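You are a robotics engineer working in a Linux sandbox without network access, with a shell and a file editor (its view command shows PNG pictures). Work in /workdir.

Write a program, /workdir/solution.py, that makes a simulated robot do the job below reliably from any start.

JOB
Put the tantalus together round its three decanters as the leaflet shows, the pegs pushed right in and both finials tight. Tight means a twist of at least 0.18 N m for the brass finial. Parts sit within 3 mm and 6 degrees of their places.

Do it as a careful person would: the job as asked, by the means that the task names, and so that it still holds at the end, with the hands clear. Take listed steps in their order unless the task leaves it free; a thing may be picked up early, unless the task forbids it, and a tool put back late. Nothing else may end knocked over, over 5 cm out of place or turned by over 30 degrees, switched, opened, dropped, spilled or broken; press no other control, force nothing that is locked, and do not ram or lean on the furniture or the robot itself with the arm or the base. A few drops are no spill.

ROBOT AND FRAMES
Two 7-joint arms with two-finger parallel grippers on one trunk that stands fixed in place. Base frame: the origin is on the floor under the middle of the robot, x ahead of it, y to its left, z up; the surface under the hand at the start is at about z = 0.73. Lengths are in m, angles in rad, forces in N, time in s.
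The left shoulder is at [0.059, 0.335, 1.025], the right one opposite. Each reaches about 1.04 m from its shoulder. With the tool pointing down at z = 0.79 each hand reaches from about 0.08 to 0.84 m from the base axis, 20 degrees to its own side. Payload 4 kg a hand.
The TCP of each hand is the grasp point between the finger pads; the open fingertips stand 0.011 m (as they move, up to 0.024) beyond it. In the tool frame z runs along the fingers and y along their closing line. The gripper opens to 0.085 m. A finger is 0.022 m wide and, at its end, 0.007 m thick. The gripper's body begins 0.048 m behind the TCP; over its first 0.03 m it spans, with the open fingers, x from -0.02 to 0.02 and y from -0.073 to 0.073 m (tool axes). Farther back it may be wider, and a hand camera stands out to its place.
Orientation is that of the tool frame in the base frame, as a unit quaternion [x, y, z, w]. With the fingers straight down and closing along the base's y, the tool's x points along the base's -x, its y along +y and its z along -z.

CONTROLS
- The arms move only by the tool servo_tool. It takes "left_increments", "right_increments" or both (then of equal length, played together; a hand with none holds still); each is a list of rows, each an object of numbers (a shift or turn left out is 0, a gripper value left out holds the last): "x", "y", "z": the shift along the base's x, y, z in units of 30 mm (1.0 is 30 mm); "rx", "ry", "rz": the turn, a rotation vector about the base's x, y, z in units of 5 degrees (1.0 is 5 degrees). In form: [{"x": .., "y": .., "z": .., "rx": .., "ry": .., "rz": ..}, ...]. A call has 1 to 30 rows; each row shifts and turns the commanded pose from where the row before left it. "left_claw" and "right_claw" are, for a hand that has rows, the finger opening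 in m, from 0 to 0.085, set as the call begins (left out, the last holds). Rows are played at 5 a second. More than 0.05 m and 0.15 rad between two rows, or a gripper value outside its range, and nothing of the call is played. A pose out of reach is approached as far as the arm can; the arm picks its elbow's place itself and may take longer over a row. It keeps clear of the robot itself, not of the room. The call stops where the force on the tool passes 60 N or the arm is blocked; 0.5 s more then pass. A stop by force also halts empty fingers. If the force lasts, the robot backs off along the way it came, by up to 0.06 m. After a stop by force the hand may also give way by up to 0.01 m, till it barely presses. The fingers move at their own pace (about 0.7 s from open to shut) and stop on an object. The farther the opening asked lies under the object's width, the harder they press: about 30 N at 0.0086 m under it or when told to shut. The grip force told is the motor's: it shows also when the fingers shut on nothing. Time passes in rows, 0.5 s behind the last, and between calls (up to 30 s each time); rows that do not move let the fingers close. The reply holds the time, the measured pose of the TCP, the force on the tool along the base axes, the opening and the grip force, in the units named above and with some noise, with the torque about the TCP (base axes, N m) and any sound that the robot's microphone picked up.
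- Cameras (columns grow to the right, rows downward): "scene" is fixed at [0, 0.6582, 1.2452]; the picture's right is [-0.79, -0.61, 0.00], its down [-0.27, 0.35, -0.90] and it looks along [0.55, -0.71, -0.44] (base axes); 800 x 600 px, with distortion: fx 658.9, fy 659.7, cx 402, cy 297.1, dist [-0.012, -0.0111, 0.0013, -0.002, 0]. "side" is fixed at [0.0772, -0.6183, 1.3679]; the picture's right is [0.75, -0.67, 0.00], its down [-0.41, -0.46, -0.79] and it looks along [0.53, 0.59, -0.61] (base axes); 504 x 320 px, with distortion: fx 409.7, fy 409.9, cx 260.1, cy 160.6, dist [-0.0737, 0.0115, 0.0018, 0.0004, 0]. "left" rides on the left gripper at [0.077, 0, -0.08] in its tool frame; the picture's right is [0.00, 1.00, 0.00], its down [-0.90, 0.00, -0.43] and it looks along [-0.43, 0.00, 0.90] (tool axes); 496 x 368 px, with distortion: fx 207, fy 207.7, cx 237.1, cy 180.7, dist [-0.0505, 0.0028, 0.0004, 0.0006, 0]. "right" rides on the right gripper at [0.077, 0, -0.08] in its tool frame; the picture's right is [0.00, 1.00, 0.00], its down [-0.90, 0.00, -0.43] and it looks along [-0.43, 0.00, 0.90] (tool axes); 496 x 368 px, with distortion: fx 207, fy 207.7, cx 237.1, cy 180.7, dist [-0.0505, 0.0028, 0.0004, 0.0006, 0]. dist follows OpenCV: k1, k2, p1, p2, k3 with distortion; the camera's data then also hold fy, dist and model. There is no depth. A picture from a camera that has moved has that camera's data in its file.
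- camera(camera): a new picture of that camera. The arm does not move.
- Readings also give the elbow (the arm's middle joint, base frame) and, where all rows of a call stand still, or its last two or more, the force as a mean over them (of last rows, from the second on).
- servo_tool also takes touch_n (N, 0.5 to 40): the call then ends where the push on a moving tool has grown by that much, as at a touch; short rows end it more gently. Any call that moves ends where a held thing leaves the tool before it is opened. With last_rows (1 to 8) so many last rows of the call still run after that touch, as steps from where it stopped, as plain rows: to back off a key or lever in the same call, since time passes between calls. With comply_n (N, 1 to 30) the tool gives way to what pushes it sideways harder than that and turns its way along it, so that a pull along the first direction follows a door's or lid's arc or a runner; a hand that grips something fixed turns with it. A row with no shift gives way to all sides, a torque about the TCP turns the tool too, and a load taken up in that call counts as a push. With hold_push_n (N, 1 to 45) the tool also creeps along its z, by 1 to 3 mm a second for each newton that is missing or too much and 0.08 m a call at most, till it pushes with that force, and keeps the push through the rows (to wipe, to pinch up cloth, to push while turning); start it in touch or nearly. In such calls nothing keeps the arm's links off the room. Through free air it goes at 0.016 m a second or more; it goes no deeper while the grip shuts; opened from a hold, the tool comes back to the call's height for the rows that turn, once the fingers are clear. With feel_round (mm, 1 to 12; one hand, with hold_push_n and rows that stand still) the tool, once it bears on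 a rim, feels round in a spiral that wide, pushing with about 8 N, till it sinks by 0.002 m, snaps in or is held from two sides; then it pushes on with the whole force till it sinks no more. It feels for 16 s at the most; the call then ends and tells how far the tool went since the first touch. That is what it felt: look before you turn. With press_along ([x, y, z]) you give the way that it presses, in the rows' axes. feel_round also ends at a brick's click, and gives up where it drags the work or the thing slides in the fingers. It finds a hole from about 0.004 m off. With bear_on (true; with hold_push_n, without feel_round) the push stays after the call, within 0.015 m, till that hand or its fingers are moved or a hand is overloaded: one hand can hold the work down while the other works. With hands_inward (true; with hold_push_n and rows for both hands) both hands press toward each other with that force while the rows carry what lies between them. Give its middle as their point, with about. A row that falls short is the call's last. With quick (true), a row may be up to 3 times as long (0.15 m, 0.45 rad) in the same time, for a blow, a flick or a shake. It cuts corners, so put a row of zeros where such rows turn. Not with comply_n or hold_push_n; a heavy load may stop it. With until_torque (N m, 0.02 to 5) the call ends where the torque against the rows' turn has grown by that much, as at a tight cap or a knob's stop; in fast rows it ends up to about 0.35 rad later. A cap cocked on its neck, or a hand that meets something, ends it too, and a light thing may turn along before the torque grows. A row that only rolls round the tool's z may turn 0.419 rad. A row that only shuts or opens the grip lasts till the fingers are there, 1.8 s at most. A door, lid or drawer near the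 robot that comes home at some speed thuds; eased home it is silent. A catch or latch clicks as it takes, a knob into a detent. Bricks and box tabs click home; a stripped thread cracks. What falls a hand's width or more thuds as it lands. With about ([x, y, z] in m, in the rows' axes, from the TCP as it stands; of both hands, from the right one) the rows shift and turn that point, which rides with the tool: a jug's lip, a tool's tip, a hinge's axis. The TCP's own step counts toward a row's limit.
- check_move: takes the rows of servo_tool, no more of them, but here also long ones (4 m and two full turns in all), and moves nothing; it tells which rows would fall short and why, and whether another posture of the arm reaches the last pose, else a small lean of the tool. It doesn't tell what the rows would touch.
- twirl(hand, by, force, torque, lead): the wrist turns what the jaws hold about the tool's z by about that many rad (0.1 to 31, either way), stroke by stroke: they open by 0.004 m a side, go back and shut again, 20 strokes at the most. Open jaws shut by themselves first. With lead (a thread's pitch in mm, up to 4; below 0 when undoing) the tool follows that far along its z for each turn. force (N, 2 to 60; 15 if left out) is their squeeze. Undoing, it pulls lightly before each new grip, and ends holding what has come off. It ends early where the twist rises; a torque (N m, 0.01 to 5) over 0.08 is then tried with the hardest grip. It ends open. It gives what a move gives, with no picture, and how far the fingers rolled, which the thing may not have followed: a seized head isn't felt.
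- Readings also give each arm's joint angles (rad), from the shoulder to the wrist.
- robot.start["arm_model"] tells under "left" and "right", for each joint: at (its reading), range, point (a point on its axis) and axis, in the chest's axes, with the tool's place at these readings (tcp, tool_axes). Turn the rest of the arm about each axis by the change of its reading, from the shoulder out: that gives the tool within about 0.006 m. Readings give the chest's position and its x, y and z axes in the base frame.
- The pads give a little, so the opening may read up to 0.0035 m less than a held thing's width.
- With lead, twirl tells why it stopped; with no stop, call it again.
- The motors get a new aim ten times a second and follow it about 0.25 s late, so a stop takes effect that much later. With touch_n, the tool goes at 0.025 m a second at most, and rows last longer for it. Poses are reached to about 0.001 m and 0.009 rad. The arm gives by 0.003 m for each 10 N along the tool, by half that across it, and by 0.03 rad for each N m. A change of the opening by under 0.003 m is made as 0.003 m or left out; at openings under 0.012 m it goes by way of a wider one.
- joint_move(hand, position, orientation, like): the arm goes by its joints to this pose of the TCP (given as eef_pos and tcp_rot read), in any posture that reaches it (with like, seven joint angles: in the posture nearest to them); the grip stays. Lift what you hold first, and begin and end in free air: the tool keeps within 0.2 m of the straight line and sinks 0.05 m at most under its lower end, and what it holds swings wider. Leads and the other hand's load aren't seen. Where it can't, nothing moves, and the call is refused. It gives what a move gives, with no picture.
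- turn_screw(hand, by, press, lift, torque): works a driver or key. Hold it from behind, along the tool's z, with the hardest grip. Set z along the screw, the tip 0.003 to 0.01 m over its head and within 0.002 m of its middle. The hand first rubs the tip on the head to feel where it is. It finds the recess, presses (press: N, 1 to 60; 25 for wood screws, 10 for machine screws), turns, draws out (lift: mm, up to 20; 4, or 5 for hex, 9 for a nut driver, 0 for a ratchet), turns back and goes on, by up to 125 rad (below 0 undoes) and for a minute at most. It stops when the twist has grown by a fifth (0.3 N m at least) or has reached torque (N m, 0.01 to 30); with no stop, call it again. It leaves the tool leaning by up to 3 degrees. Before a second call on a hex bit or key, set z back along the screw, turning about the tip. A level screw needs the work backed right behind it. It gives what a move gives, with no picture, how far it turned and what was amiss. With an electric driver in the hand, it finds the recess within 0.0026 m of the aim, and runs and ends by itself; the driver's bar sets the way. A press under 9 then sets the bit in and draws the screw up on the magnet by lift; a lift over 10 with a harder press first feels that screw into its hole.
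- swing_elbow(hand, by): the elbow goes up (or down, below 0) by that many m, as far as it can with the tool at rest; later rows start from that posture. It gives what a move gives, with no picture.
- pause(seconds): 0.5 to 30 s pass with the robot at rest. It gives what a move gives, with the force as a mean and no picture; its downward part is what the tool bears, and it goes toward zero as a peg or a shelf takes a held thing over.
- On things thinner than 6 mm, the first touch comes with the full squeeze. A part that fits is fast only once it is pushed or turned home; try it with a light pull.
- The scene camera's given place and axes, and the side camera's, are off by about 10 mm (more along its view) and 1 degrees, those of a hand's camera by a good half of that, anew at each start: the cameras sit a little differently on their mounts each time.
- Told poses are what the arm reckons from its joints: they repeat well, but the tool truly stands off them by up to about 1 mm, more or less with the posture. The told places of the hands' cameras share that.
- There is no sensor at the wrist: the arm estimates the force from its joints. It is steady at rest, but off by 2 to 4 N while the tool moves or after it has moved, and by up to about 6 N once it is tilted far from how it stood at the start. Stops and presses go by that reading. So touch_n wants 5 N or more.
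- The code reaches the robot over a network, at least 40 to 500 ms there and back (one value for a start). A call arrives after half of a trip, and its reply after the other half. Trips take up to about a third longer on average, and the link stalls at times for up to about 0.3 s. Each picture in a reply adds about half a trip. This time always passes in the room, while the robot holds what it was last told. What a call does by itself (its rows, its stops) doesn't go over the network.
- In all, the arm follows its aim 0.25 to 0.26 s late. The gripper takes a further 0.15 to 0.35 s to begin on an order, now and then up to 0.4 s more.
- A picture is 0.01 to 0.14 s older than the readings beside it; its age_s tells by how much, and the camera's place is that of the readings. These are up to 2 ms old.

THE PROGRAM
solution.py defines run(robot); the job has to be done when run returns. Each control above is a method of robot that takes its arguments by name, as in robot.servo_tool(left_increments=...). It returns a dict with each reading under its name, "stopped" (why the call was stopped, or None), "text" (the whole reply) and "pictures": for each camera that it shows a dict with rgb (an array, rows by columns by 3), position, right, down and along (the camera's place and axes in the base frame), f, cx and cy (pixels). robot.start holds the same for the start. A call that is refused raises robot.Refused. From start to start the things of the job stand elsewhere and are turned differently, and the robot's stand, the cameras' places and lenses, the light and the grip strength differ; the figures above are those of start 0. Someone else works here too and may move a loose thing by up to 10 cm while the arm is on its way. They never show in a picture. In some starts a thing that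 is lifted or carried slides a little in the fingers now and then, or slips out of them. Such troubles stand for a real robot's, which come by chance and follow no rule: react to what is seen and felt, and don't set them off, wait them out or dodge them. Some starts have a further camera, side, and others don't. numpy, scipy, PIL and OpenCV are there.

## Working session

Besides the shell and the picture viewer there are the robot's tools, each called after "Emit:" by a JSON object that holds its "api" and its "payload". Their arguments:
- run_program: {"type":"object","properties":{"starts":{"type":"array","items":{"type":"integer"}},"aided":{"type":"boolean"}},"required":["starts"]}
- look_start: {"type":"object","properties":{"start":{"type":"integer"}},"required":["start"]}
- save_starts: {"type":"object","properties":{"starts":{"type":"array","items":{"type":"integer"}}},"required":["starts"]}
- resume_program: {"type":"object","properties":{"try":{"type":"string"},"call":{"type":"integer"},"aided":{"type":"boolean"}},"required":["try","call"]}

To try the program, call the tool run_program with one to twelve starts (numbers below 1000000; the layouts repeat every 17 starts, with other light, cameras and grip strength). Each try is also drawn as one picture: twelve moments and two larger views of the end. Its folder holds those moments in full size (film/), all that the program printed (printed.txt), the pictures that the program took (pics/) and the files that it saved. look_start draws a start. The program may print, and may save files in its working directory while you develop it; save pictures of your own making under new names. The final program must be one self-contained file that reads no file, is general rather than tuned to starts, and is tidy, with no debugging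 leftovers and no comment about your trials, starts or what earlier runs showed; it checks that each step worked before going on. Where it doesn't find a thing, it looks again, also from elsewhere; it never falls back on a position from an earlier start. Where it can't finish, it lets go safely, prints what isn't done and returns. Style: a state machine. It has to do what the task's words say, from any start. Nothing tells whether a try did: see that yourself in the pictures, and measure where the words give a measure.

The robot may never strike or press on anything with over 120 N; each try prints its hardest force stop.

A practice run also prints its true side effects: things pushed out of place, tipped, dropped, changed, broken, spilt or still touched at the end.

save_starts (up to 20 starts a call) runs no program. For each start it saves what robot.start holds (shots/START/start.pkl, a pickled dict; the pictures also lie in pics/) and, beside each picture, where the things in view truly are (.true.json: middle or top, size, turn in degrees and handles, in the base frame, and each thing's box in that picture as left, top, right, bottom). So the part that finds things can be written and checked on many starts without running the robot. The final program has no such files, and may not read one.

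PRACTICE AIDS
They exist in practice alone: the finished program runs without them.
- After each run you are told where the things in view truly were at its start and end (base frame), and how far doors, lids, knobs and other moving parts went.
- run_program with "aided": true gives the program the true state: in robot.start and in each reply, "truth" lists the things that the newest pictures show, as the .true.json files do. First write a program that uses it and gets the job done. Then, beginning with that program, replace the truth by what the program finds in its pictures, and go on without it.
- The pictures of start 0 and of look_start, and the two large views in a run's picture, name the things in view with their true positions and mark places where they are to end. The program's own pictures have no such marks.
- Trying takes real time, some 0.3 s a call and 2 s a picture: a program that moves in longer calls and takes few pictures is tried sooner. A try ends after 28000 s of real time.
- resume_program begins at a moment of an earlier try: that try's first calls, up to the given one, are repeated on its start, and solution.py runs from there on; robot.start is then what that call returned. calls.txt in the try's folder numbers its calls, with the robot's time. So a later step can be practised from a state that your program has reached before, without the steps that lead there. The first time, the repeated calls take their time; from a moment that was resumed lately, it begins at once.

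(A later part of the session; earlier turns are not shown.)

```bash
cd /workdir; cat src/h_job.py
```

```text
# ---------------------------------------------------------------- the job

TWIST, THREAD_PITCH = 0.25, 1 * MM
MOST_SETBACKS, MOST_ROUNDS = 12, 70


class Job(Worker):
    """The state machine: each state does one piece of work and names the state that follows."""

    def __init__(self, robot):
        super().__init__(robot)
        self.steps, self.plinth_placed = leaflet(self.world), False
        self.rounds, self.setbacks = Counter(), Counter()

    def run(self):
        state = "survey"
        while state != "end":
            self.rounds[state] += 1
            try:
                state = getattr(self, state)()
            except Setback as setback:
                print(f"{state}: {setback}")
                stage = sum(len(self.open_slots(step)) for step in self.steps)
                self.setbacks[stage] += 1
                state = "recover" if self.setbacks[stage] <= MOST_SETBACKS else "give_up"
            if self.rounds[state] > MOST_ROUNDS:
                state = "give_up"

    # ---- states

    def survey(self):
        """Look over the table, first from high up and then closer, and find what is not known."""
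        world, first = self.world, self.rounds["survey"] == 1
        views = [view for arm in self.arms.values() for view in self.look_over(arm, self.rounds["survey"] - 1)]
        volume = Volume(views)
        world.note_table(*volume.table_top())
        mounts = [arm.mount for arm in self.arms.values()] if world.plinth.pose is None else []
        self.find_plinth(views, volume, mounts)
        self.verify(views)
        lost = [part for part in world.parts if not part.sure]
        world.search([part for part in lost if part.shape in (LEAFLET, BAR, POST, DECANTER)], views, volume)
        if first or any(not part.sure for part in lost):
            for hand in HANDS[::-1]:
                views += self.look_round(world.plinth.centre - 0.04 * X, 0.13, [hand])
            world.put(world.plinth, world.refit(world.plinth, world.plinth.pose, views, 6, mounts=mounts)[0])
            self.verify(views)
            world.peg_rest.sure &= all(peg.pose is not None for peg in world.pegs)
            world.search([part for part in world.parts if not part.sure], views, Volume(views))
        for part in lost:
            if part.sure and part in world.pieces and not (first and self.lies_as_usual(part)):
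                world.reorient(part, self.look_round(part.centre, 0.08) or views)
        world.table |= cv2.dilate(footprints(world.around(*world.fixtures)), np.ones((11, 11)))
        if missing := [part.name for part in world.pieces if not part.sure]:
            raise Setback("not found: " + ", ".join(missing))
        return "review" if all(part.sure for part in world.fixtures) or self.rounds["survey"] > 2 else "survey"

    def review(self):
        """Look from all sides at what was being fitted; if it is not in its slot, it is lost."""
        for slot in [slot for step in self.steps for slot in self.open_slots(step) if slot.part]:
            part = slot.part
            if self.measure(slot, self.look_round(part.centre, 0.1 + part.shape.half[2])) > abs(slot.depth):
                part.sure, part.slot = False, None
        return "seek"

    def seek(self):
        """Look for a lost part round the place where it was last."""
        world = self.world
        for part in [part for part in world.pieces if not part.sure][:1]:
            views = self.look_round(np.r_[part.centre[:2], TABLE], 0.24 if part.shape is POST else 0.18)
            self.verify(views)
            world.search([part], views, Volume(views), norm(FLOOR[..., :2] - part.centre[:2], axis=-1) < 0.2)
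            if part.sure:
                world.reorient(part, self.look_round(part.centre, 0.08) or views)
            return "seek" if part.sure and part.snags % 3 != 2 else "survey"
        return "make_room"

    def make_room(self):
        """Take the bar from behind the plinth, where the work will shut it off."""
        world = self.world
        if not self.open_slots("pegs"):
            self.keep_free = []
            return "posts"
        self.keep_free = [Part("room to work", WORK_ROOM, pose=work_pose(world, self.steps))]
        if gaps(BAR.spheres(), world.bar.pose, self.keep_free) > 0:
            return "posts"
        self.bring(world.bar)
        return "make_room"

    def posts(self):
        return "posts" if self.stand_in_place("posts") else "pegs" if self.plinth_placed else "move_plinth"

    def move_plinth(self):
        """Slide the plinth to where nothing fixed is before the peg holes."""
        world, plinth = self.world, self.world.plinth
        goal = work_pose(world, self.steps) if self.open_slots("pegs") else plinth.pose
        self.plinth_placed = stride(between(plinth.pose, goal)) < MM
        if self.plinth_placed:
            return "pegs"
        self.keep_free[0].pose = goal
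        if self.clear_away(PLINTH.spheres(radius=12 * MM), np.array(straight(plinth.pose, goal, 6))):
            return "move_plinth"
        arm, tool = self.approach(plinth.pose @ WEB_GRIPS, WEB + SLACK, [plinth])
        if not arm:
            raise Setback("the hands don't get at the plinth")
        hold, arm.way_back = inv(plinth.pose) @ tool, arm.pose
        self.spot(plinth, [self.see(arm)], 10 * MM)
        self.settle(arm, backed(plinth.pose @ hold))
        self.creep(arm, plinth.pose @ hold, "plinth")
        self.set_claw(arm, 0)
        try:
            self.slide(arm, goal @ hold, 4 * MM, touch_n=15)
        finally:
            world.put(plinth, at_rest(PLINTH, arm.pose @ inv(hold)))
        self.let_go(arm)
        self.spot(plinth, [self.see(arm)])
        return "move_plinth"

    def pegs(self):
        """Push a peg right in, with the other hand behind the plinth."""
        world, plinth = self.world, self.world.plinth
        for slot in self.open_slots("pegs")[:1]:
            peg = self.part_for(slot)
            options = teams(slot, plinth.pose, world.around(plinth, peg))
            if not options:
                return self.clear_lane(slot, peg)
            pushers = {pusher for _, pusher, _ in options}
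            if slot.part:
                arm, _ = self.approach((peg.pose @ PUSHER)[None], 40 * MM, [peg], pushers)
                if not arm:
                    raise Setback("the hands don't get at the peg")
            else:
                arm = self.fetch(slot, pushers)
            if arm:
                self.locate(slot, [self.see(arm)])
                stay, options = self.other(arm), teams(slot, plinth.pose, world.around(plinth, peg), 1.5 * MM)
                self.back_up(stay, [tool for _, pusher, tool in options if pusher == arm.hand])
                if arm.load:
                    self.feed(arm, stay, slot)
                slot.done = self.drive_home(arm, stay, slot)
                self.slide(stay, shift(10 * MM * plinth.pose[:3, 1]) @ stay.pose)
                self.withdraw(stay)
                if not slot.done:
                    raise Setback("the peg is not right in")
            return "pegs"
        self.keep_free = []
        return "decanters"

    def decanters(self):
        return "decanters" if self.stand_in_place("decanters") else "stoppers"

    def stoppers(self):
        """Push a stopper into its decanter: in the fingers and then, if need be, with their tips."""
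        for slot in self.open_slots("stoppers")[:1]:
            if slot.part:
                self.press_on_top(slot)
            elif arm := self.fetch(slot):
                self.insert(arm, slot)
                self.let_go(arm)
                self.inspect(slot, arm)
            return "stoppers"
        return "bar"

    def bar(self):
        return "bar" if self.stand_in_place("bar") else "finials"

    def finials(self):
        """Start a finial on its stud, or twirl one that is started until it is tight."""
        for slot in self.open_slots("finials")[:1]:
            if slot.part:
                self.tighten(slot)
            elif arm := self.fetch(slot):
                self.insert(arm, slot)
                arm.load, arm.way_back = None, backed(arm.pose)
                self.screw_down(arm, slot, 4.0)
                self.withdraw(arm)
                self.inspect(slot, arm)
            return "finials"
        return "check"

    def check(self):
        """Look the whole over; a peg that has worked its way out gets another push."""
        world = self.world
        if self.rounds["check"] == 1:
            views = self.look_round(world.plinth.centre + 0.1 * Z, 0.2)
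            for slot in self.steps["pegs"]:
                near = world.best_views(slot.part, slot.part.pose, views)
                slot.done = len(near) < 2 or not 2.5 * MM < self.measure(slot, near) < np.inf
        return "make_room" if any(map(self.open_slots, self.steps)) else "finish"

    def recover(self):
        """Get both hands free and empty, so that the work can go on from what is there."""
        arms = sorted(self.arms.values(), key=lambda arm: arm.load is not None)
        for arm in arms:
            if arm.load and arm.load.slot:
                arm.load, arm.way_back = None, backed(arm.pose)
            if not arm.load and 4 * MM < arm.width:
                self.set_claw(arm, arm.width + 6 * MM)
        inside = {arm: straight(arm.pose, arm.way_back, 12) for arm in arms if arm.way_back is not None}
        for arm in inside:
            arm.way_back = None
        if inside:
            self.play(inside)
        for arm in arms:
            if arm.load:
                self.put_anywhere(arm)
            self.park(arm)
        known = self.world.plinth.sure and all(part.pose is not None for part in self.world.pieces)
        return "review" if known else "survey"

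    def give_up(self):
        """Let go safely, as far as that can be done, and tell what is left."""
        try:
            self.recover()
        except Setback as setback:
            print(f"giving up: {setback}")
            for arm in self.arms.values():
                self.set_down_here(arm)
        left = [f"{len(slots)} of the {step}" for step in self.steps if (slots := self.open_slots(step))]
        print("Not done: " + ", ".join(left) if left else "All parts are in, but could not be checked.")
        return "end"

    def finish(self):
        for arm in self.arms.values():
            self.park(arm)
        print("The tantalus is together.")
        return "end"

    # ---- pieces of work

    def open_slots(self, step):
        """The slots of a step that are still to do: the begun ones, then those with the nearest parts."""
        def farness(slot):
            return min((part.centre[0] for part in slot.parts if part.sure), default=0) - bool(slot.part)

        return sorted((slot for slot in self.steps[step] if not slot.done), key=farness)

    def find_plinth(self, views, volume, mounts):
        """Find the plinth; the first time, that also shows how the cameras sit on the hands."""
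        world, plinth = self.world, self.world.plinth
        poses = volume.candidates(plinth, PLINTH.rests[0], FLOOR.reshape(-1, 3), 1)
        for pose in ([] if mounts else [plinth.pose]) + poses:
            pose, quality = world.refit(plinth, PLINTH.like(pose, turn(-Z * np.pi / 2)), views, 12, mounts=mounts)
            if quality > 0.55:
                return world.put(plinth, pose)
        for mount in mounts:
            mount[:] = UPRIGHT
        raise Setback("the plinth is not found")

    def verify(self, views):
        """Bring the places of the loose parts up to date; those that are gone become unsure."""
        for part in self.world.loose():
            near = self.world.best_views(part, part.pose, views)
            if len(near) > 1:
                part.pose, quality = self.world.refit(part, part.pose, near, 6)
                part.sure = quality > FOUND

    @staticmethod
    def lies_as_usual(part):
        usual = IN_GROOVE if part.shape is PEG else part.shape.rests[0]
        return abs(part.pose[2, 2] - usual[2, 2]) < 0.1 and abs(part.pose[2, 3] - TABLE - usual[2, 3]) < 4 * MM

    def part_for(self, slot):
        """The part that is in a slot, or else the handiest of those that may go there."""
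        place = slot.place(self.world.plinth.pose)[:3, 3]
        return slot.part or min((part for part in slot.parts if not part.slot),
                                key=lambda part: (part.snags, norm(part.centre - place)))

    def fetch(self, slot, hands=HANDS):
        """Do the next move toward filling a slot; gives the arm if it holds the part before it.

        A tight-fitting part that is found in the slot already is not pulled out again.
        """
        part, home = self.part_for(slot), slot.place(self.world.plinth.pose)
        local = inv(home) @ part.pose
        out = local[2, 3] * np.sign(slot.depth)
        if slot.short and norm(local[:2, 3]) < 4 * MM and local[2, 2] > 0.99 and out < abs(slot.depth):
            part.slot, slot.out = slot, out
            return None
        part.dropped_in = [] if part.shape is PEG else [shift(Z * slot.short) @ slot.pose]
        stop_short = home[:3, 2] * min(slot.short, 0)
        return self.bring(part, Goal(shift(stop_short) @ home, slot.way_out(home) - stop_short, hands))

    def stand_in_place(self, step):
        """Work on the next part of a step that only has to be set in; tells whether there is one."""
        for slot in self.open_slots(step)[:1]:
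            if not slot.part and (arm := self.fetch(slot)):
                self.insert(arm, slot)
                slot.out = 0
                self.let_go(arm)
                self.inspect(slot, arm)
            if part := slot.part:
                slot.done = slot.out < 4 * MM
                if not slot.done:
                    part.slot = None
                    raise Setback(f"the {part.name} does not sit right")
                part.pose[2, 3] -= slot.out
            return True
        return False

    def clear_lane(self, slot, peg):
        """Move a loose part that keeps the hands from a peg hole, or else the plinth."""
        world, pose = self.world, self.world.plinth.pose
        options = teams(slot, pose, world.around(world.plinth, peg, *world.loose()))
        if not options:
            return "move_plinth"
        home, backstop = pose @ slot.pose, shift(10 * MM * pose[:3, 1]) @ options[0][2]
        lane = shift(np.outer((0, 0.5, 1), slot.way_out(home))) @ home @ PUSHER
        behind = np.array([options[0][2], backstop, backed(backstop, HOVER / 2), backed(backstop)])
        if not (self.clear_away(ROUND_A_PEG, lane, [peg]) or self.clear_away(SHUT, behind, [peg])):
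            raise Setback("the way to the peg hole can't be cleared")
        return "pegs"

    def press_on_top(self, slot):
        """Press a stopper down with the shut fingertips, until these feel it to be home."""
        part, home = slot.part, slot.place(self.world.plinth.pose)
        top = apply(home, Z * (STOPPER.high[2] + tip_reach(0)))[0]
        arm, tool = self.approach(shift(top + Z * (slot.out + 6 * MM)) @ STOPPER.spins @ DOWN, 0, [part])
        if not arm:
            raise Setback(f"the hands don't get at the {part.name}")
        arm.way_back = arm.pose
        self.slide(arm, tool, 5 * MM, touch_n=7)
        for limit in (22, 34, 48):
            _, force = self.push(arm, -Z, arm.pose[2, 3] - top[2] + 6 * MM, limit)
            slot.out = arm.pose[2, 3] - top[2]
            if slot.out < 1.5 * MM:
                break
        self.withdraw(arm)
        if force < limit:
            raise Setback(f"the {part.name} is not felt in its place")
        part.pose, slot.done = shift(Z * slot.out) @ home, slot.out < 3 * MM
        if not slot.done:
            raise Setback(f"the {part.name} does not go right down")

    def screw_down(self, arm, slot, by):
        """Twirl the finial between the fingers by an angle; tells whether it got tight."""
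        reply = self.call("twirl", hand=arm.hand, by=by, torque=TWIST, lead=THREAD_PITCH / MM)
        slot.out = max(0, slot.out - THREAD_PITCH * reply.get("fingers rolled", 0) / (2 * np.pi))
        if reply["stopped"] and "torque asked" not in reply["stopped"]:
            raise Setback(reply["stopped"])
        return bool(reply["stopped"])

    def tighten(self, slot):
        """Grip a finial afresh over its stud and twirl it until the twist is reached."""
        part, grip = slot.part, min(HOLDS[FINIAL], key=lambda hold: hold.cost)
        arm, tool = self.approach(shift(part.pose[:3, 3]) @ FINIAL.spins @ grip.pose, grip.width + SLACK, [part])
        if not arm:
            raise Setback("the hands don't get at the finial")
        tool[:3, 3] = part.pose[:3, 3] + grip.pose[:3, 3]
        arm.way_back = backed(tool)
        self.settle(arm, arm.way_back)
        self.creep(arm, tool, part.name)
        self.settle(arm, tool)
        tight = any(self.screw_down(arm, slot, 12.0) for _ in range(5))
        self.let_go(arm)
        slot.done = (tight and slot.out < 2.5 * MM) or (self.inspect(slot, arm) < 4.5 * MM and tight)
        if not slot.done:
            raise Setback("the finial is not tight")

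    def set_down_here(self, arm):
        """As a last resort, lower the load onto whatever is under it and leave it there."""
        try:
            if arm.load:
                self.lower(arm, shift(Z * -headroom(arm.spheres(), arm.pose)) @ arm.pose)
                self.let_go(arm)
        except Setback as setback:
            print(f"giving up: {setback}")


def run(robot):
    Job(robot).run()
```

```bash
cd /workdir; cat src/f_robot.py; cat dev/ctx.sh
```

```text
# ---------------------------------------------------------------- the robot

ROW_UNITS = np.repeat((30 * MM, 5 * DEG), 3)
OPEN, GIVE_ALONG = 85 * MM, 0.25 * MM


def to_rows(poses):
    steps = (between(a, b) / ROW_UNITS for a, b in zip(poses, poses[1:]))
    return [dict(zip(("x", "y", "z", "rx", "ry", "rz"), map(float, step))) for step in steps]


def straight(start, goal, count):
    """Evenly spaced poses along the straight way to a goal."""
    motion = between(start, goal)
    return [moved(start, motion * (k + 1) / count) for k in range(count)]


def backed(tool, by=HOVER):
    """A tool pose drawn back along the fingers."""
    return tool @ shift(-Z * by)


class Arm:
    """One arm: its last readings, its camera and the part that it holds.

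    grip is the tool's pose in the frame of the load, and taken_at its pose when it took the load.
    While the hand is in among things, way_back holds the free pose that it came from. A folded
    wrist is bent the other way round, and swivel is the turn of the upper arm, which is 0 with
    the elbow at its highest.
    """

    def __init__(self, hand, start):
        self.hand = hand
        self.load = self.grip = self.taken_at = self.way_back = None
        self.read(start)
        self.mount = np.eye(4)
        self.camera_in_tool = inv(self.pose) @ camera_pose(start["pictures"][hand])

    def read(self, reply):
        self.pose = shift(reply[self.hand + "_eef_pos"])
        self.pose[:3, :3] = Rotation.from_quat(reply[self.hand + "_tcp_rot"]).as_matrix()
        joints = reply[self.hand + "_joint angles"]
        self.twist, self.folded = np.pi - OUTWARD[self.hand] * joints[6], joints[5] < 0
        self.swivel, self.width = abs(joints[2]), reply[self.hand + "_width"]
        self.force = np.array(reply.get(self.hand + "_mean force", reply[self.hand + "_force"]))
        if self.load:
            self.load.pose = self.pose @ inv(self.grip)

    @property
    def state(self):
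        return to_states(self.hand, self.pose, None if self.folded else self.twist)

    @property
    def tangled(self):
        return self.folded or self.swivel > 1.6

    def spheres(self, opening=None):
        """What moves with the tool: the hand, also at a new opening, and its load."""
        spheres = [hand_spheres(width) for width in (self.width, opening) if width is not None]
        if self.load:
            spheres.append(self.load.shape.spheres(self.grip))
        return np.vstack(spheres)


class Rig:
    """Both arms, moved along lists of tool poses."""

    def __init__(self, robot):
        self.robot = robot
        self.arms = {hand: Arm(hand, robot.start) for hand in HANDS}

    def other(self, arm):
        return self.arms[HANDS[1 - HANDS.index(arm.hand)]]

    def call(self, control, **arguments):
        """Use a control and take its readings in; gives the reply."""
        try:
            reply = getattr(self.robot, control)(**arguments)
        except self.robot.Refused as refusal:
            raise Setback(f"{control} was refused: {refusal}") from refusal
        for arm in self.arms.values():
            arm.read(reply)
        for arm in self.arms.values():
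            if arm.load and ("left the tool" in (reply["stopped"] or "") or arm.width < 4 * MM):
                lost, arm.load = arm.load, None
                lost.sure = False
                raise Setback(f"the {lost.name} slipped out of the fingers")
        return reply

    def play(self, paths, claw=None, still=2, **options):
        """Move arms through equally long lists of poses; tells whether a touch ended the move."""
        rows = {arm: to_rows([arm.pose, *poses]) + [{"x": 0.0}] * still for arm, poses in paths.items()}
        for first in range(0, max(map(len, rows.values())), 30):
            for arm in rows:
                options[arm.hand + "_increments"] = rows[arm][first:first + 30]
                if claw is not None:
                    options[arm.hand + "_claw"] = float(np.clip(claw, 0, OPEN))
            stopped = self.call("servo_tool", **options)["stopped"]
            if stopped and "as much as was asked" in stopped:
                return True
            if stopped:
                raise (Blocked if "blocked" in stopped else Setback)(stopped)
        return False

    def slide(self, arm, goal, step=15 * MM, **options):
        """Go straight to a tool pose; tells whether a touch ended the move."""
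        motion = between(arm.pose, goal)
        count = int(max(norm(motion[:3]) / step, norm(motion[3:]) / min(0.12, 6 * step))) + 1
        return self.play({arm: straight(arm.pose, goal, count)}, **options)

    def settle(self, arm, goal):
        """Go to a near tool pose in free air, correcting for what the joints fall short by."""
        for _ in range(4):
            error = stride(between(arm.pose, goal) * (1, 1, 1, 0.4, 0.4, 0.4))
            if error < 0.6 * MM or self.slide(arm, goal, 5 * MM, touch_n=12):
                break

    def creep(self, arm, goal, what):
        """Go straight and slowly to a tool pose where nothing should be met."""
        if self.slide(arm, goal, 5 * MM, touch_n=10):
            raise Setback(f"the {arm.hand} hand met something on its way to the {what}")

    def lower(self, arm, goal):
        """Go down to a tool pose, and a little beyond, unless the load bears; tells whether it does."""
        free = arm.force[2]
        bears = (self.slide(arm, goal, 4 * MM, touch_n=7)
                 or self.slide(arm, shift(-6 * MM * Z) @ goal, 2 * MM, touch_n=7))
        self.play({arm: []}, still=3)
        if arm.force[2] - free > 5:
            self.slide(arm, shift(Z * GIVE_ALONG * (arm.force[2] - free - 3)) @ arm.pose)
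        return bears

    def push(self, arm, ahead, distance, limit, stay=None):
        """Push step by step, by a distance or up to a force, and ease off again.

        The hand that is to stay backs the work and keeps its place. Gives how far the push
        went, and the force at its end.
        """
        starts = {each: each.pose for each in (arm, stay) if each}
        free, step = arm.force, (6 if stay else 2.5) * MM

        def gone():
            moves = [between(start, each.pose)[:3] @ ahead for each, start in starts.items()]
            return moves[0] - sum(moves[1:])

        def force():
            return (free - arm.force) @ ahead

        def advance(by):
            goals = {**starts, arm: shift(ahead * (gone() + by)) @ starts[arm]}
            self.play({each: straight(each.pose, goal, 3) for each, goal in goals.items()}, still=3)

        try:
            for _ in range(45):
                if gone() > distance - MM or force() > limit:
                    break
                advance(min(step, distance - gone() + 1.5 * MM))
            result = gone(), force()
        except Blocked:
            result = gone(), np.inf
        for _ in range(15):
            if force() > 4:
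                advance(-step * min(1, force() / 8))
        return result

    def set_claw(self, arm, opening):
        self.play({arm: []}, claw=opening, still=5)

    def can_follow(self, arm, path):
        """Whether the robot itself finds that the arm gets along a path of states."""
        lengths = stride(np.diff(path, axis=0)) + 1e-6
        counts = 1 + ((30 - len(lengths)) * lengths / lengths.sum()).astype(int)
        states = [np.linspace(a, b, n + 1)[1:] for a, b, n in zip(path, path[1:], counts)]
        rows = to_rows([arm.pose, *to_poses(np.vstack(states))])
        try:
            reply = self.robot.check_move(**{arm.hand + "_increments": rows})
        except self.robot.Refused:
            return False
        return not any("would fall short" in key for key in reply)

    def follow(self, arm, path, claw=None):
        """Travel along a path of states, easing into each corner; a blocked arm goes back."""
        step = (30 if arm.load else 42) * MM
        poses = []
        for a, b in zip(path, path[1:]):
            count = int(max(norm(b[:3] - a[:3]) / step, norm(b[3:] - a[3:]) / 0.135)) + 1
            shares = np.r_[0.5:count, count, count] / count
            poses += list(to_poses(a + np.outer(shares, b - a)))
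        try:
            self.play({arm: poses}, claw=claw, still=1)
        except Blocked:
            reached = np.argmin([stride(between(arm.pose, pose)) for pose in poses])
            self.play({arm: [*poses[:reached][::-1], to_poses(path[0])]})
            raise
        if stride(between(arm.pose, poses[-1])) > 6 * MM:
            self.slide(arm, poses[-1])
        if stride(between(arm.pose, poses[-1])) > 6 * MM:
            raise Setback(f"the {arm.hand} arm fell short of its goal")

    def look(self, arm):
        picture = self.robot.camera(camera=arm.hand)["pictures"][arm.hand]
        arm.pose = camera_pose(picture) @ inv(arm.camera_in_tool)
        if arm.load:
            arm.load.pose = arm.pose @ inv(arm.grip)
        return View(picture, arm.mount, arm.pose, arm.width, arm.load)
#!/bin/bash
# ctx.sh run pattern before after [maxmatches]
grep -v "^      [a-z]" /workdir/runs/$1/log.txt | grep -m ${5:-1} -B $3 -A $4 -- "$2" | sed 's/  */ /g; s/\[ /[/g; s/ \]/]/g' | cut -c1-${W:-165}
```

```bash
cd /workdir/dev; W=190 bash ctx.sh 026_start43 "awry" 28 50
```

```text
 364 707 go l [636 175 817 25 3 173] n3 6s twist 161/158 bend 0.96 q [-0.01, 0.897, -0.096, 1.332, -0.45, 0.941, 0.34]
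 366 712 -> [625 152 767 25 4 174] F [4.2 0.7 0.8]
 366 712 feed 
 366 712 line_up 
 367 712 fit peg held q 1.00 x1 d [-0.1 -0.3 -0.3 -0. 0.1 -0.4] err [0.3 -0.2 -0.5] tilt 90/90
 367 712 fit plinth q 0.93 x1 d [-0.9 -0. 0. 0. 0. 0.4] err [-0.4 -0. -0.1] tilt 0/0 yaw -89.2/-90.0
 369 714 fit peg held q 1.00 x1 d [-0.1 0.5 -0.2 -0. 0.1 0.5] err [0.5 -0. -0.1] tilt 90/90
 369 714 fit plinth q 0.95 x2 d [-0. -0.1 0. 0. 0. 0.1] err [-0.5 -0.1 -0.1] tilt 0/0 yaw -89.1/-89.0
 374 721 fit peg held q 1.00 x1 d [0. -0.1 0. 0. -0.1 -0.1] err [-0.3 -0.4 0.6] tilt 90/90
 374 721 fit plinth q 0.97 x3 d [-0.1 -0.1 0. 0. 0. -0.] err [-0.5 -0.2 -0.1] tilt 0/0 yaw -89.1/-89.0
 379 727 fit peg held q 1.00 x1 d [-0. -0.3 0. 0. -0.2 -0.5] err [-0.3 -0.2 0.4] tilt 90/90
 379 727 fit plinth q 0.98 x4 d [-0.1 0. 0. 0. 0. 0.] err [-0.6 -0.1 -0.1] tilt 0/0 yaw -89.1/-89.0
 387 740 push 20.0 lim 14
 388 742 r [6.3 -0.2 -0.5] F [-2.1 -0.1 1.5] | l [0. 0. -0.1] F [3. 0.6 0.4]
 389 744 r [4.6 0.2 0.5] F [-4.2 -0.2 -0.4] | l [0. 0. 0.] F [3.1 0.5 0.3]
 390 746 r [2.5 0.6 -0.3] F [-9.9 -2. 1.6] | l [2.6 0.2 0.1] F [6.3 0.1 -1.]
 391 748 r [0.5 0.4 -0.3] F [-12.4 -0.7 1.8] | l [0.2 0.3 0.4] F [11. -1.1 -2.4]
 392 750 r [1.8 -0.1 -0.4] F [-15.3 -1. 0.6] | l [-0.9 0.3 0.5] F [13.7 -0.9 -1.9]
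 393 752 r [-3.7 -1.4 1.1] F [-9.4 1.2 -2.2] | l [-3.7 -0.3 -1.2] F [10. 1.7 -1.3]
 394 754 r [-1. -0.5 0.2] F [-5.8 0.9 -1.5] | l [-0.8 -0.1 0.1] F [6.1 2.2 -0.3]
 395 756 r [0.1 0.5 0.4] F [-3.8 -0.4 -1.7] | l [0.1 -2.5 0.] F [2.6 2.4 -1.2]
 395 756 -> gone 13.8 14
 396 758 line_up 
 397 758 fit peg held q 1.00 x1 d [0.1 -0.1 -1.1 -0. 2.1 -0.2] err [-0.4 -0.2 0.9] tilt 91/88
 397 758 fit plinth q 0.88 x1 d [-6.7 2.8 0. 0. 0. 2.3] err [0.7 -0.4 -0.1] tilt 0/0 yaw -86.8/-87.0
 399 761 go r [406 136 764 0 -22 364] n2 3s twist 253/271 bend 0.57 q [0.827, 0.925, -0.461, 1.6, 1.094, 0.789, 1.272]
 404 766 fit peg held q 1.00 x1 d [0.1 -0.1 0.3 -0. 0. -0.4] err [-0. -0.2 0.4] tilt 90/90
 404 766 fit plinth q 0.83 x1 d [-7.4 2.6 0. 0. 0. 2.2] err [0.3 0.2 -0.1] tilt 0/0 yaw -84.6/-84.0
 404 766 SETBACK the peg sits awry in the fingers
 404 766 RECOVER cpu 92
 407 776 go l [430 471 1049 0 0 80] n3 5s twist 62/60 bend 1.32 q [-0.576, 0.229, -0.264, 1.597, 0.059, 1.321, 2.053]
 407 776 put_anywhere 
 410 785 go r [550 -401 786 0 -19 271] n4 9s twist 241/246 bend 0.75 q [-0.019, 0.782, -0.12, 1.693, 0.607, 0.785, 1.066]
 410 785 put_down 
 411 785 fit peg held q 1.00 x1 d [0. 0. 0. 0. 0. 0.] err [-0.8 -5.5 15.5] tilt 93/59
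 412 787 lower F [0.2 1.8 3.5]
 415 793 -> [-0.4 -0.6 1.1 0.3 -0. -0.] F [-2. 0.2 -0.5]
 418 797 fit peg q 0.91 x1 d [0.7 1.2 0. 0. -0. 0.7] err [0.3 -0.3 -0.] tilt 94/86
 420 801 go r [430 -470 1050 0 0 280] n2 4s twist 295/300 bend 1.33 q [-0.665, 0.244, -0.386, 1.585, 0.096, 1.333, 2.014]
 420 801 REVIEW cpu 93
 420 801 SEEK cpu 93
 420 801 MAKE_ROOM cpu 93
 420 801 POSTS cpu 94
 420 801 PEGS cpu 94
 420 801 MOVE_PLINTH cpu 94
 423 811 SETBACK the left arm fell short of its goal
 423 811 RECOVER cpu 95
 426 818 SWING left [0.22, 0.89, -0.58, 1.31, 0.48, 1.1, 2.2] -> [0.39, 0.8, -0.24, 1.36, 0.21, 1.0, 2.38] elbow [0.341, 0.22, 1.318] None
 429 825 go l [430 470 1050 0 0 80] n4 8s twist 56/60 bend 1.32 q [-0.175, 0.211, 0.234, 1.609, -0.045, 1.321, 2.162]
 429 825 REVIEW cpu 96
 429 825 SEEK cpu 96
 429 825 MAKE_ROOM cpu 96
 429 825 POSTS cpu 97
 429 825 MOVE_PLINTH cpu 97
 432 835 SETBACK the left arm fell short of its goal
 432 835 RECOVER cpu 98
 437 848 go l [430 469 1050 0 0 80] n4 8s twist 55/60 bend 1.33 q [-0.129, 0.216, 0.295, 1.606, -0.065, 1.328, 2.18]
 437 848 REVIEW cpu 98
 437 848 SEEK cpu 98
 437 848 MAKE_ROOM cpu 98
 437 848 POSTS cpu 99
 437 848 MOVE_PLINTH cpu 99
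 440 858 SETBACK the left arm fell short of its goal
 440 858 RECOVER cpu 101
 445 869 go l [431 470 1051 0 0 80] n4 8s twist 55/60 bend 1.33 q [-0.122, 0.218, 0.302, 1.602, -0.063, 1.332, 2.176]
 445 869 REVIEW cpu 101
 445 869 SEEK cpu 101
 445 869 MAKE_ROOM cpu 101
 445 869 POSTS cpu 102
 445 869 MOVE_PLINTH cpu 102
 448 879 SETBACK the left arm fell short of its goal
 448 879 RECOVER cpu 103
 453 892 go l [431 470 1050 0 0 80] n4 8s twist 54/60 bend 1.32 q [-0.079, 0.215, 0.36, 1.613, -0.079, 1.323, 2.194]
 453 892 REVIEW cpu 103
 453 892 SEEK cpu 103
 453 892 MAKE_ROOM cpu 103
 453 892 POSTS cpu 104
 453 892 MOVE_PLINTH cpu 104
 456 902 SETBACK the left arm fell short of its goal
```

```bash
cd /workdir/dev; W=200 bash ctx.sh 026_start43 " 366    712   feed\|712 *feed" 32 0; grep -n "^ *42[1-3]\b" ../runs/026_start43/calls.txt | cut -c1-600
```

```text
 295 584 fit red stopper q 0.78 x1 d [0.1 -0.1 0. 0. 0. 0.] err [-0.1 0.8 0.] tilt 0/0
 301 594 fit red stopper q 0.70 x2 d [0. -0. 0. 0. 0. -0.] err [-0.1 0.8 0.] tilt 0/0
 307 604 -> w 28.4 F [-0.4 0.3 0.7]
 310 613 go r [549 -331 809 0 0 285] n4 8s twist 268/285 bend 0.76 q [-0.243, 0.745, -0.377, 1.667, 0.349, 0.796, 1.543]
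 310 613 put_down 
 311 613 fit red stopper held q 1.00 x1 d [0. 0. 0. 0. 0. 0.] err [-0.4 0.2 0.3] tilt 0/0
 315 619 lower F [0.3 1.1 0.1]
 318 625 -> [-0. 0.4 -0. -0.3 0. -0.1] F [-1.3 0.6 1.]
 321 629 fit red stopper q 0.88 x1 d [0.2 -1.2 0. 0. 0. 0.] err [0.1 -0.9 0.] tilt 0/0
 321 629 PEGS cpu 87
 322 629 take green stopper right [416. 91. 778. 0. 0. 285.] -> [670. -255. 778. 0. 0. 285.] stop
 324 637 go r [416 92 833 0 0 285] n3 7s twist 220/235 bend 0.96 q [0.644, 0.824, -0.41, 1.398, 0.36, 0.995, 0.696]
 325 637 fit green stopper q 0.81 x1 d [0.7 -0.7 0. 0. 0. -0.] err [0.4 0. 0.] tilt 0/0
 331 647 fit green stopper q 0.78 x2 d [-0.3 0.8 0. 0. 0. -0.] err [0.1 0.8 0.] tilt 0/0
 334 653 -> w 27.9 F [-0.7 -0.4 0.2]
 336 660 go r [670 -255 808 0 0 285] n4 7s twist 265/278 bend 1.06 q [-0.065, 0.986, -0.41, 1.127, 0.377, 1.098, 1.484]
 336 660 put_down 
 337 660 fit green stopper held q 1.00 x1 d [0. 0. 0. 0. 0. 0.] err [-0. 0. -0.] tilt 0/0
 337 660 lower F [-0.6 -0.6 0.9]
 340 666 -> [0.3 -0.4 0.1 0. -0. -0.] F [-0.8 -0.1 1.6]
 343 670 fit green stopper q 0.88 x1 d [0.1 -0.8 0. 0. 0. -0.] err [0.4 -0.2 0.] tilt 0/0
 343 670 PEGS cpu 89
 344 670 take peg right [337. 18. 761. -0. -20. 360.] -> [482. 142. 764. -0. -20. 360.] 
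 346 677 go r [318 18 813 0 -20 360] n3 6s twist 238/256 bend 0.49 q [0.808, 0.639, -0.494, 2.047, 1.093, 0.709, 1.018]
 347 677 fit peg q 1.00 x1 d [-0.3 -0. -0. -0. 0. 0.] err [0.3 0.1 1.1] tilt 90/90
 353 687 fit peg q 0.87 x2 d [0.1 0. -0.1 -0. 0. 0.1] err [0.4 0.1 1.] tilt 90/90
 359 698 -> w 15.2 F [-1.7 1.2 0.1]
 361 701 go r [421 142 763 0 -20 360] n3 3s twist 256/274 bend 0.63 q [0.794, 0.958, -0.487, 1.515, 1.035, 0.834, 1.321]
 362 701 fit plinth q 0.96 x1 d [-0.7 0.2 0. 0. 0. 0.3] err [-0.5 0. -0.1] tilt 0/0 yaw -89.6/-90.0
 362 701 back_up 
 364 707 go l [636 175 817 25 3 173] n3 6s twist 161/158 bend 0.96 q [-0.01, 0.897, -0.096, 1.332, -0.45, 0.941, 0.34]
 366 712 -> [625 152 767 25 4 174] F [4.2 0.7 0.8]
 366 712 feed 
421:421 803.8 s check_move
422:422 809.2 s servo_tool
423:423 810.7 s servo_tool
```

```bash
cd /workdir; cat src/e_plans.py
```

```text
# ---------------------------------------------------------------- grips and plans

HOVER, LIFT, SLACK = 55 * MM, 30 * MM * Z, 18 * MM

Hold = namedtuple("Hold", "pose width cost")
Goal = namedtuple("Goal", "pose way hands")
Leg = namedtuple("Leg", "hand hold width take leave stop")


def holds(shape, height, width, tilts, backs, rolls=(0,), spin=0, aside=0, cost=0):
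    """Tool poses in a part's frame for gripping it at a height on its axis, or aside (mm, degrees).

    The tool is tilted about the closing line, rolled across it, and kept back from the axis.
    The first of each list is the best.
    """
    found = []
    for tilt, back, roll in itertools.product({*tilts, *np.negative(tilts)}, backs,
                                              {*rolls, *np.negative(rolls)}):
        pose = (shift((aside * MM, 0, height * MM)) @ turn(Z * spin * DEG) @ turn(X * roll * DEG)
                @ turn(Y * tilt * DEG) @ DOWN @ shift(-Z * back * MM))
        if gaps(hand_spheres(width * MM + SLACK), pose, [Part("held", shape, pose=UPRIGHT)]) > 2 * MM:
            awkward = abs(abs(tilt) - tilts[0]) / 70 + abs(back - backs[0]) / 10 + abs(roll) / 60
            found.append(Hold(pose, width * MM, cost + awkward))
    return found


HOLDS = {
    POST: (holds(POST, 106, 26, (65, 57, 48, 75, 90, 105), (10,), spin=90)
           + holds(POST, 106, 46, (65, 57, 75, 90), (10, 18), cost=0.5)),
    PEG: (holds(PEG, 0, 15, (110,), (15,))
          + holds(PEG, 4, 15, (90, 100), (18, 19.5), cost=0.6)),
    DECANTER: (holds(DECANTER, 123, 29, range(0, 76, 15), (14,))
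               + holds(DECANTER, 55, 58, (60, 75, 90), (5,), cost=1.5)),
    STOPPER: (holds(STOPPER, 38, 29, range(0, 121, 15), (10, 14, 17))
              + holds(STOPPER, 5, 16, (115, 100, 130), (16,), cost=1.5)),
    BAR: (holds(BAR, 49.7, 12, (0, 20), (10, 19), (0, 15, 28, 40, 55, 75, 95))
          + [hold for aside in (0, 70, -70, 110, -110)
             for hold in holds(BAR, 6.75, 13.5, (0, 35), (14,), (90,), aside=aside, cost=abs(aside) / 50)]),
    FINIAL: holds(FINIAL, 11.3, 26, range(0, 136, 15), (15.7, 18, 20)),
}
MAKESHIFT_HOLDS = {
    POST: [hold for height in (50, 165) for width, spin in ((26, 90), (46, 0))
           for hold in holds(POST, height, width, (90, 60, 120), (16,), spin=spin, cost=2)],
    PEG: [hold for height, back in ((28, 19.5), (50, 21), (72, 22))
          for hold in (holds(PEG, height, 7, (93,), (back,), cost=2)
                       + holds(PEG, height, 7, (63, 123), (back + 3,), cost=2))],
    DECANTER: holds(DECANTER, 45, 58, (105, 120, 135), (8,), cost=2),
    STOPPER: (holds(STOPPER, 26, 52, (0, 20, 40), (14, 18), (90,), cost=2)
              + holds(STOPPER, 38, 29, (135, 150), (14,), cost=2)
              + holds(STOPPER, 36, 33, (90, 70, 110, 45, 135, 20, 160), (17,), (25, 50, 70), cost=3)),
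    BAR: [hold for aside in (-45, 45) for hold in holds(BAR, 28, 12, (90, 110, 130), (16,), (0,), 90, aside, 2)],
    FINIAL: holds(FINIAL, 12, 26, (90, 70, 110, 45, 135, 20, 160, 0, 180), (19,), (0, 25, 50, 70, 90), cost=2),
}


def rate(shape, options, pose, way, obstacles, least_gap=2.5 * MM):
    """The cost, by hand, hold and spin, of taking or leaving a part that comes or goes by a way."""
    costs = np.empty((len(HANDS), len(options), len(shape.spins)))
    tools = pose @ shape.spins @ np.array([hold.pose for hold in options])[:, None]
    widths = np.array([hold.width for hold in options])
    for (k, hand), width in itertools.product(enumerate(HANDS), set(widths)):
        alike = tools[widths == width]
        costs[k, widths == width] = effort(hand, alike, (way, -HOVER * alike[..., :3, 2]),
                                           hand_spheres(width + SLACK), obstacles, least_gap)
    return costs


def stops(world, part, keep_free):
    """Free places to put a part down at: for each its pose, its cost and the number of its rest."""
    clearance = world.clearance(world.around() + keep_free)
    spots = FLOOR[::3, ::3][clearance[::3, ::3] > 25 * MM]
    found = []
    for number, rest in enumerate(part.shape.rests[:2] if len(spots) else ()):
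        handy = grid((0.4, 0.55)[:1 + (part.shape.round and not number)], (0.3, 0, -0.3), [TABLE])
        far = norm(spots - handy[:, None], axis=-1)
        for heading in headings(part.shape, rest, 8 if number else 12):
            skin = apply(heading @ rest, part.shape.skin[::2])
            room = clearance[to_cells(spots[:, None] + skin)].min(1)
            tight = np.where(room > 15 * MM, 3 * (1 - room.clip(max=0.06) / 0.06) ** 2, np.inf)
            costs = far.min(0) + tight + 0.5 * number
            chosen = np.unique([(far * pull + tight).argmin(1) for pull in (1, 4)])
            found += [(shift(spots[k]) @ heading @ rest, costs[k], number) for k in chosen if costs[k] < np.inf]
    return found


def fitting_costs(shape, options, pose):
    """What it adds, by hold and spin, to fit a part in at a pose rather than just leave it there.

    A finial is twirled from straight above, and a peg is fed with the camera over its head.
    """
    costs = np.zeros((len(options), len(shape.spins)))
    costs[len(HOLDS[shape]):] = np.inf
    if shape is FINIAL:
        costs[[hold.pose[2, 2] > -0.999 for hold in options]] = np.inf
    if shape is PEG:
        costs[[hold.pose[2, 0] > 0 for hold in options]] = np.inf
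        costs += 2 * abs((pose @ shape.spins)[:, 2, 1])
    return costs


def plan(world, part, goal, obstacles, keep_free, tool_states):
    """Yield first legs, the best first, of ways to bring a part to a goal.

    Without a goal any free place will do. The way may lead by stops on the table, where the
    part is turned over, gripped anew or left for the other hand. A hold costs more each time
    that it has been tried on the part, so that the plans don't go round in circles. Makeshift
    holds only serve to get a part out of a corner.
    """
    shape = part.shape
    options = HOLDS[shape] + (MAKESHIFT_HOLDS[shape] if part.snags else [])
    own = np.array([[hold.cost + 0.4 * part.tried[hand, h] for h, hold in enumerate(options)] for hand in HANDS])
    first = rate(shape, options, part.pose, LIFT, obstacles, (0.5 if part.snags else 1.5) * MM) + own[..., None]
    poses, rates, to_go = [], [], []
    if goal:
        poses, rates, to_go = [goal.pose], [rate(shape, options, goal.pose, goal.way, obstacles)], [0]
        rates[0] += fitting_costs(shape, options, goal.pose)
        rates[0][[hand not in goal.hands for hand in HANDS]] = np.inf
    if np.isinf(first).all() or (goal and np.isinf(rates[0]).all()):
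        return
    for by_stops in (False, True) if goal else (True,):
        if by_stops:
            for pose, cost, number in stops(world, part, [] if goal else keep_free):
                poses.append(pose)
                rates.append(rate(shape, options, shift(2 * MM * Z) @ pose, LIFT, obstacles) + cost / 2)
                to_go.append(np.inf if goal or number else cost / 2)
        if not poses:
            return
        best = np.array(rates).min(-1)
        links = 1 + (best[:, None] + best + own).min((-1, -2))
        for _ in range(3):
            to_go = list(np.minimum(to_go, (links + to_go).min(1)))
        totals = first.min(-1) + best + np.reshape(to_go, (-1, 1, 1))
        legs = []
        for stop, k, h in zip(*np.unravel_index(np.argsort(totals, None)[:12], totals.shape)):
            takes, leaves = (pose @ shape.spins @ options[h].pose for pose in (part.pose, poses[stop]))
            a, b = to_states(HANDS[k], takes), to_states(HANDS[k], leaves)
            costs = (to_go[stop] + first[k, h][:, None] + rates[stop][k, h]
                     + 0.3 * stride(a - tool_states[k])[:, None] + 0.6 * stride(a[:, None] - b))
            for _ in range(3):
                i, j = np.unravel_index(costs.argmin(), costs.shape)
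                if costs[i, j] < (20 if by_stops else 3):
                    legs.append((costs[i, j], Leg(HANDS[k], h, options[h].width, takes[i], leaves[j],
                                                  None if goal and not stop else poses[stop])))
                near = 2 if shape.round else 0
                costs[max(i - near, 0):i + near + 1] = costs[:, max(j - near, 0):j + near + 1] = np.inf
        yield from (leg for _, leg in sorted(legs, key=lambda entry: entry[0]))


# ---------------------------------------------------------------- the leaflet

class Slot:
    """A place on the plinth for one of some parts, and the slots of what bears it.

    The part goes in along its axis by depth, and waits before that by lead farther out. A light
    touch leaves it short of home by short. All three count along the part's z. A part that
    stands out by more than within has met the rim; out is how far the one in the slot does.
    play is how far a part may be off to the side and still go in.
    """

    def __init__(self, parts, pose, depth, lead, short=0.0, within=13 * MM, hosts=(), play=MM):
        self.parts, self.pose, self.hosts, self.play = parts, pose, hosts, play
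        self.depth, self.lead, self.short, self.within = depth, lead, short, within
        self.out, self.done = 0.0, False

    @property
    def part(self):
        return next((part for part in self.parts if part.slot is self), None)

    def place(self, plinth_pose):
        """The pose of a part that is home, given where the parts that bear it stand."""
        pose = plinth_pose @ self.pose
        if self.hosts:
            spots = np.array([apply(host.part.pose, Z * (self.pose[2, 3] + self.depth - host.pose[2, 3]))[0]
                              for host in self.hosts])
            pose[:2, 3] = spots.mean(0)[:2]
            if len(spots) == 2:
                across = spots[1] - spots[0]
                pose[:3, :3] = turn(Z * np.arctan2(across[1], across[0]))[:3, :3]
        return pose

    def way_out(self, pose):
        """The shift from a part's pose at home to where it waits before going in."""
        return pose[..., :3, 2] * (self.depth + self.lead)


def leaflet(world):
    """The steps of the leaflet, each with the slots that it fills, from left to right."""
    ends, foot = (-POST_SPAN, POST_SPAN), PLINTH_TOP - TENON
    stud = STUD_TOP - POST_TOP
    posts = [Slot(world.posts, shift((x, 0, foot)), TENON, 12 * MM) for x in ends]
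    pegs = [Slot(world.pegs, shift((x, -PLINTH_FRONT - PEG_HEAD, PEG_HEIGHT)) @ turn(-X * np.pi / 2),
                 PEG_HEAD - PEG_LENGTH, -8 * MM, -18 * MM, 60 * MM) for x in ends]
    decanters = [Slot([part], shift((k * POCKET_PITCH, 0, POCKET_FLOOR)), PLINTH_TOP - POCKET_FLOOR,
                      12 * MM, within=8 * MM, play=1.6 * MM) for part, k in zip(world.decanters, (-1, 0, 1))]
    stoppers = [Slot([part], host.pose @ shift(Z * (NECK_TOP - PLUG)), PLUG, 20 * MM, 13 * MM, 13 * MM,
                     [host], 1.4 * MM)
                for part, host in zip(world.stoppers, decanters)]
    bar = [Slot([world.bar], shift(Z * (foot + POST_TOP)), stud, 12 * MM, hosts=posts)]
    finials = [Slot(world.finials, host.pose @ shift(Z * (POST_TOP + BAR_THICK)), stud - BAR_THICK,
                    30 * MM, 6.5 * MM, 9 * MM, [host], 0.7 * MM) for host in posts]
    return dict(posts=posts, pegs=pegs, decanters=decanters, stoppers=stoppers, bar=bar, finials=finials)


SHUT, ROUND_A_PEG = hand_spheres(0), np.vstack([hand_spheres(0), hand_spheres(15 * MM + SLACK)])
PUSHER = (turn(X * np.pi / 2) @ shift((0, -18.7 * MM, 17.3 * MM))
          @ turn(Z * np.pi / 2) @ turn(Y * -20 * DEG) @ DOWN)
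WEB_GRIPS = np.array([shift((x, 0, 46.5 * MM)) @ turn(Z * way) @ DOWN
                      for x in (-POCKET_PITCH / 2, POCKET_PITCH / 2) for way in (np.pi / 2, -np.pi / 2)])
WEB, WORK_ROOM = 11.5 * MM, Shape(blocks=[((0, 0, 50), (380, 420, 100))])


def backstop_poses():
    """Poses of a shut hand that touches the plinth from behind, beside a post at x = 0."""
    plinth, post = Part("plinth", PLINTH, pose=UPRIGHT), Part("post", POST, pose=shift(Z * 7 * MM))
    back, aside, heading, half = grid((0, 5), (-35, -30, -25, 25, 30, 35), (83, 90, 97), (0, 180)).T * DEG
    tools = (turn(np.outer(back, -X)) @ turn(np.outer(aside, Y))
             @ turn(np.outer(heading + half, Z)) @ DOWN)
    tools[:, :3, 3] = (0, PLINTH_FRONT + 20 * MM, 18 * MM) - 21 * MM * tools[:, :3, 2]
    tools[:, 1, 3] -= gaps(SHUT[SHUT[:, 2] > 5 * MM], tools, [plinth])
    return tools[(gaps(SHUT, tools, [plinth]) > -0.3 * MM) & (gaps(SHUT, tools, [post]) > 8 * MM)]


BACKSTOPS = backstop_poses()


def lane_costs(slot, plinth_poses, obstacles, least_gap=4 * MM):
    """For each hand, the cost of pushing a peg all the way into its slot."""
    poses = plinth_poses @ slot.pose
    return np.array([effort(hand, poses @ PUSHER, [slot.way_out(poses)], ROUND_A_PEG, obstacles, least_gap)
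                     for hand in HANDS])


def teams(slot, plinth_pose, obstacles, least_gap=4 * MM):
    """Ways to push a peg, the best first: the cost, the pushing hand and the other's pose."""
    lanes = lane_costs(slot, plinth_pose[None], obstacles, least_gap)[:, 0]
    tools = plinth_pose @ shift(X * slot.pose[0, 3]) @ BACKSTOPS
    back, home = plinth_pose[:3, 1] * 10 * MM, plinth_pose @ slot.pose
    pushes = shift(np.outer((0, 1), slot.way_out(home))) @ home @ PUSHER
    found = []
    for pusher, backer, lane in zip(HANDS, HANDS[::-1], lanes):
        apart = norm(skeleton(backer, tools)[:, :, None] - np.vstack(skeleton(pusher, pushes)), axis=-1).min((1, 2))
        costs = (lane + np.where(apart > 0.11, ramp(apart, 0.16, 0.11), np.inf)
                 + effort(backer, tools, [back, back - HOVER * tools[:, :3, 2]], SHUT, obstacles, least_gap))
        found += [(cost, pusher, tool) for cost, tool in zip(costs, tools) if np.isfinite(cost)]
    return sorted(found, key=lambda entry: entry[0])


def work_pose(world, steps):
    """A pose of the plinth, near its present one, where the hands get at peg holes and studs."""
    moves = grid(np.arange(-0.09, 0.091, 0.01), np.arange(-0.12, 0.121, 0.006), np.arange(-12, 13, 4) * DEG)
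    poses = turn(np.outer(moves[:, 2], Z)) @ world.plinth.pose
    poses[:, :3, 3] = world.plinth.pose[:3, 3] + moves * (1, 1, 0)
    far = norm(moves[:, :2], axis=1)
    costs = 10 * far + 60 * (far - 0.04).clip(0) + 2 * abs(moves[:, 2]) + 0.5 * (stride(moves) > MM)
    fixtures = [part for part in world.fixtures if part.sure]
    costs[gaps(PLINTH.spheres(), poses, fixtures) < 12 * MM] = np.inf
    costs[world.clearance([])[to_cells(apply(poses, PLINTH.skin))].min(1) == 0] += 3
    for peg, finial in zip(steps["pegs"], steps["finials"]):
        costs += lane_costs(peg, poses, fixtures).min(0) if not peg.done else 0
        tools = poses @ finial.pose @ shift(Z * 33 * MM) @ turn(np.outer((0, np.pi), Z))[:, None] @ DOWN
        costs += np.min([effort(hand, tools, [HOVER * Z], SHUT, []) for hand in HANDS], axis=(0, 1))
    best, least = None, np.inf
    for k in np.argsort(costs)[:300]:
        if costs[k] >= least:
            break
        cost = costs[k]
        for peg in steps["pegs"]:
            team = teams(peg, poses[k], fixtures)[:1]
            cost += 0 if peg.done else team[0][0] - lane_costs(peg, poses[[k]], fixtures).min() if team else np.inf
        if cost < least:
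            best, least = poses[k], cost
    if best is None:
        raise Setback("there is no place for the plinth where the hands get at it")
    return best
```

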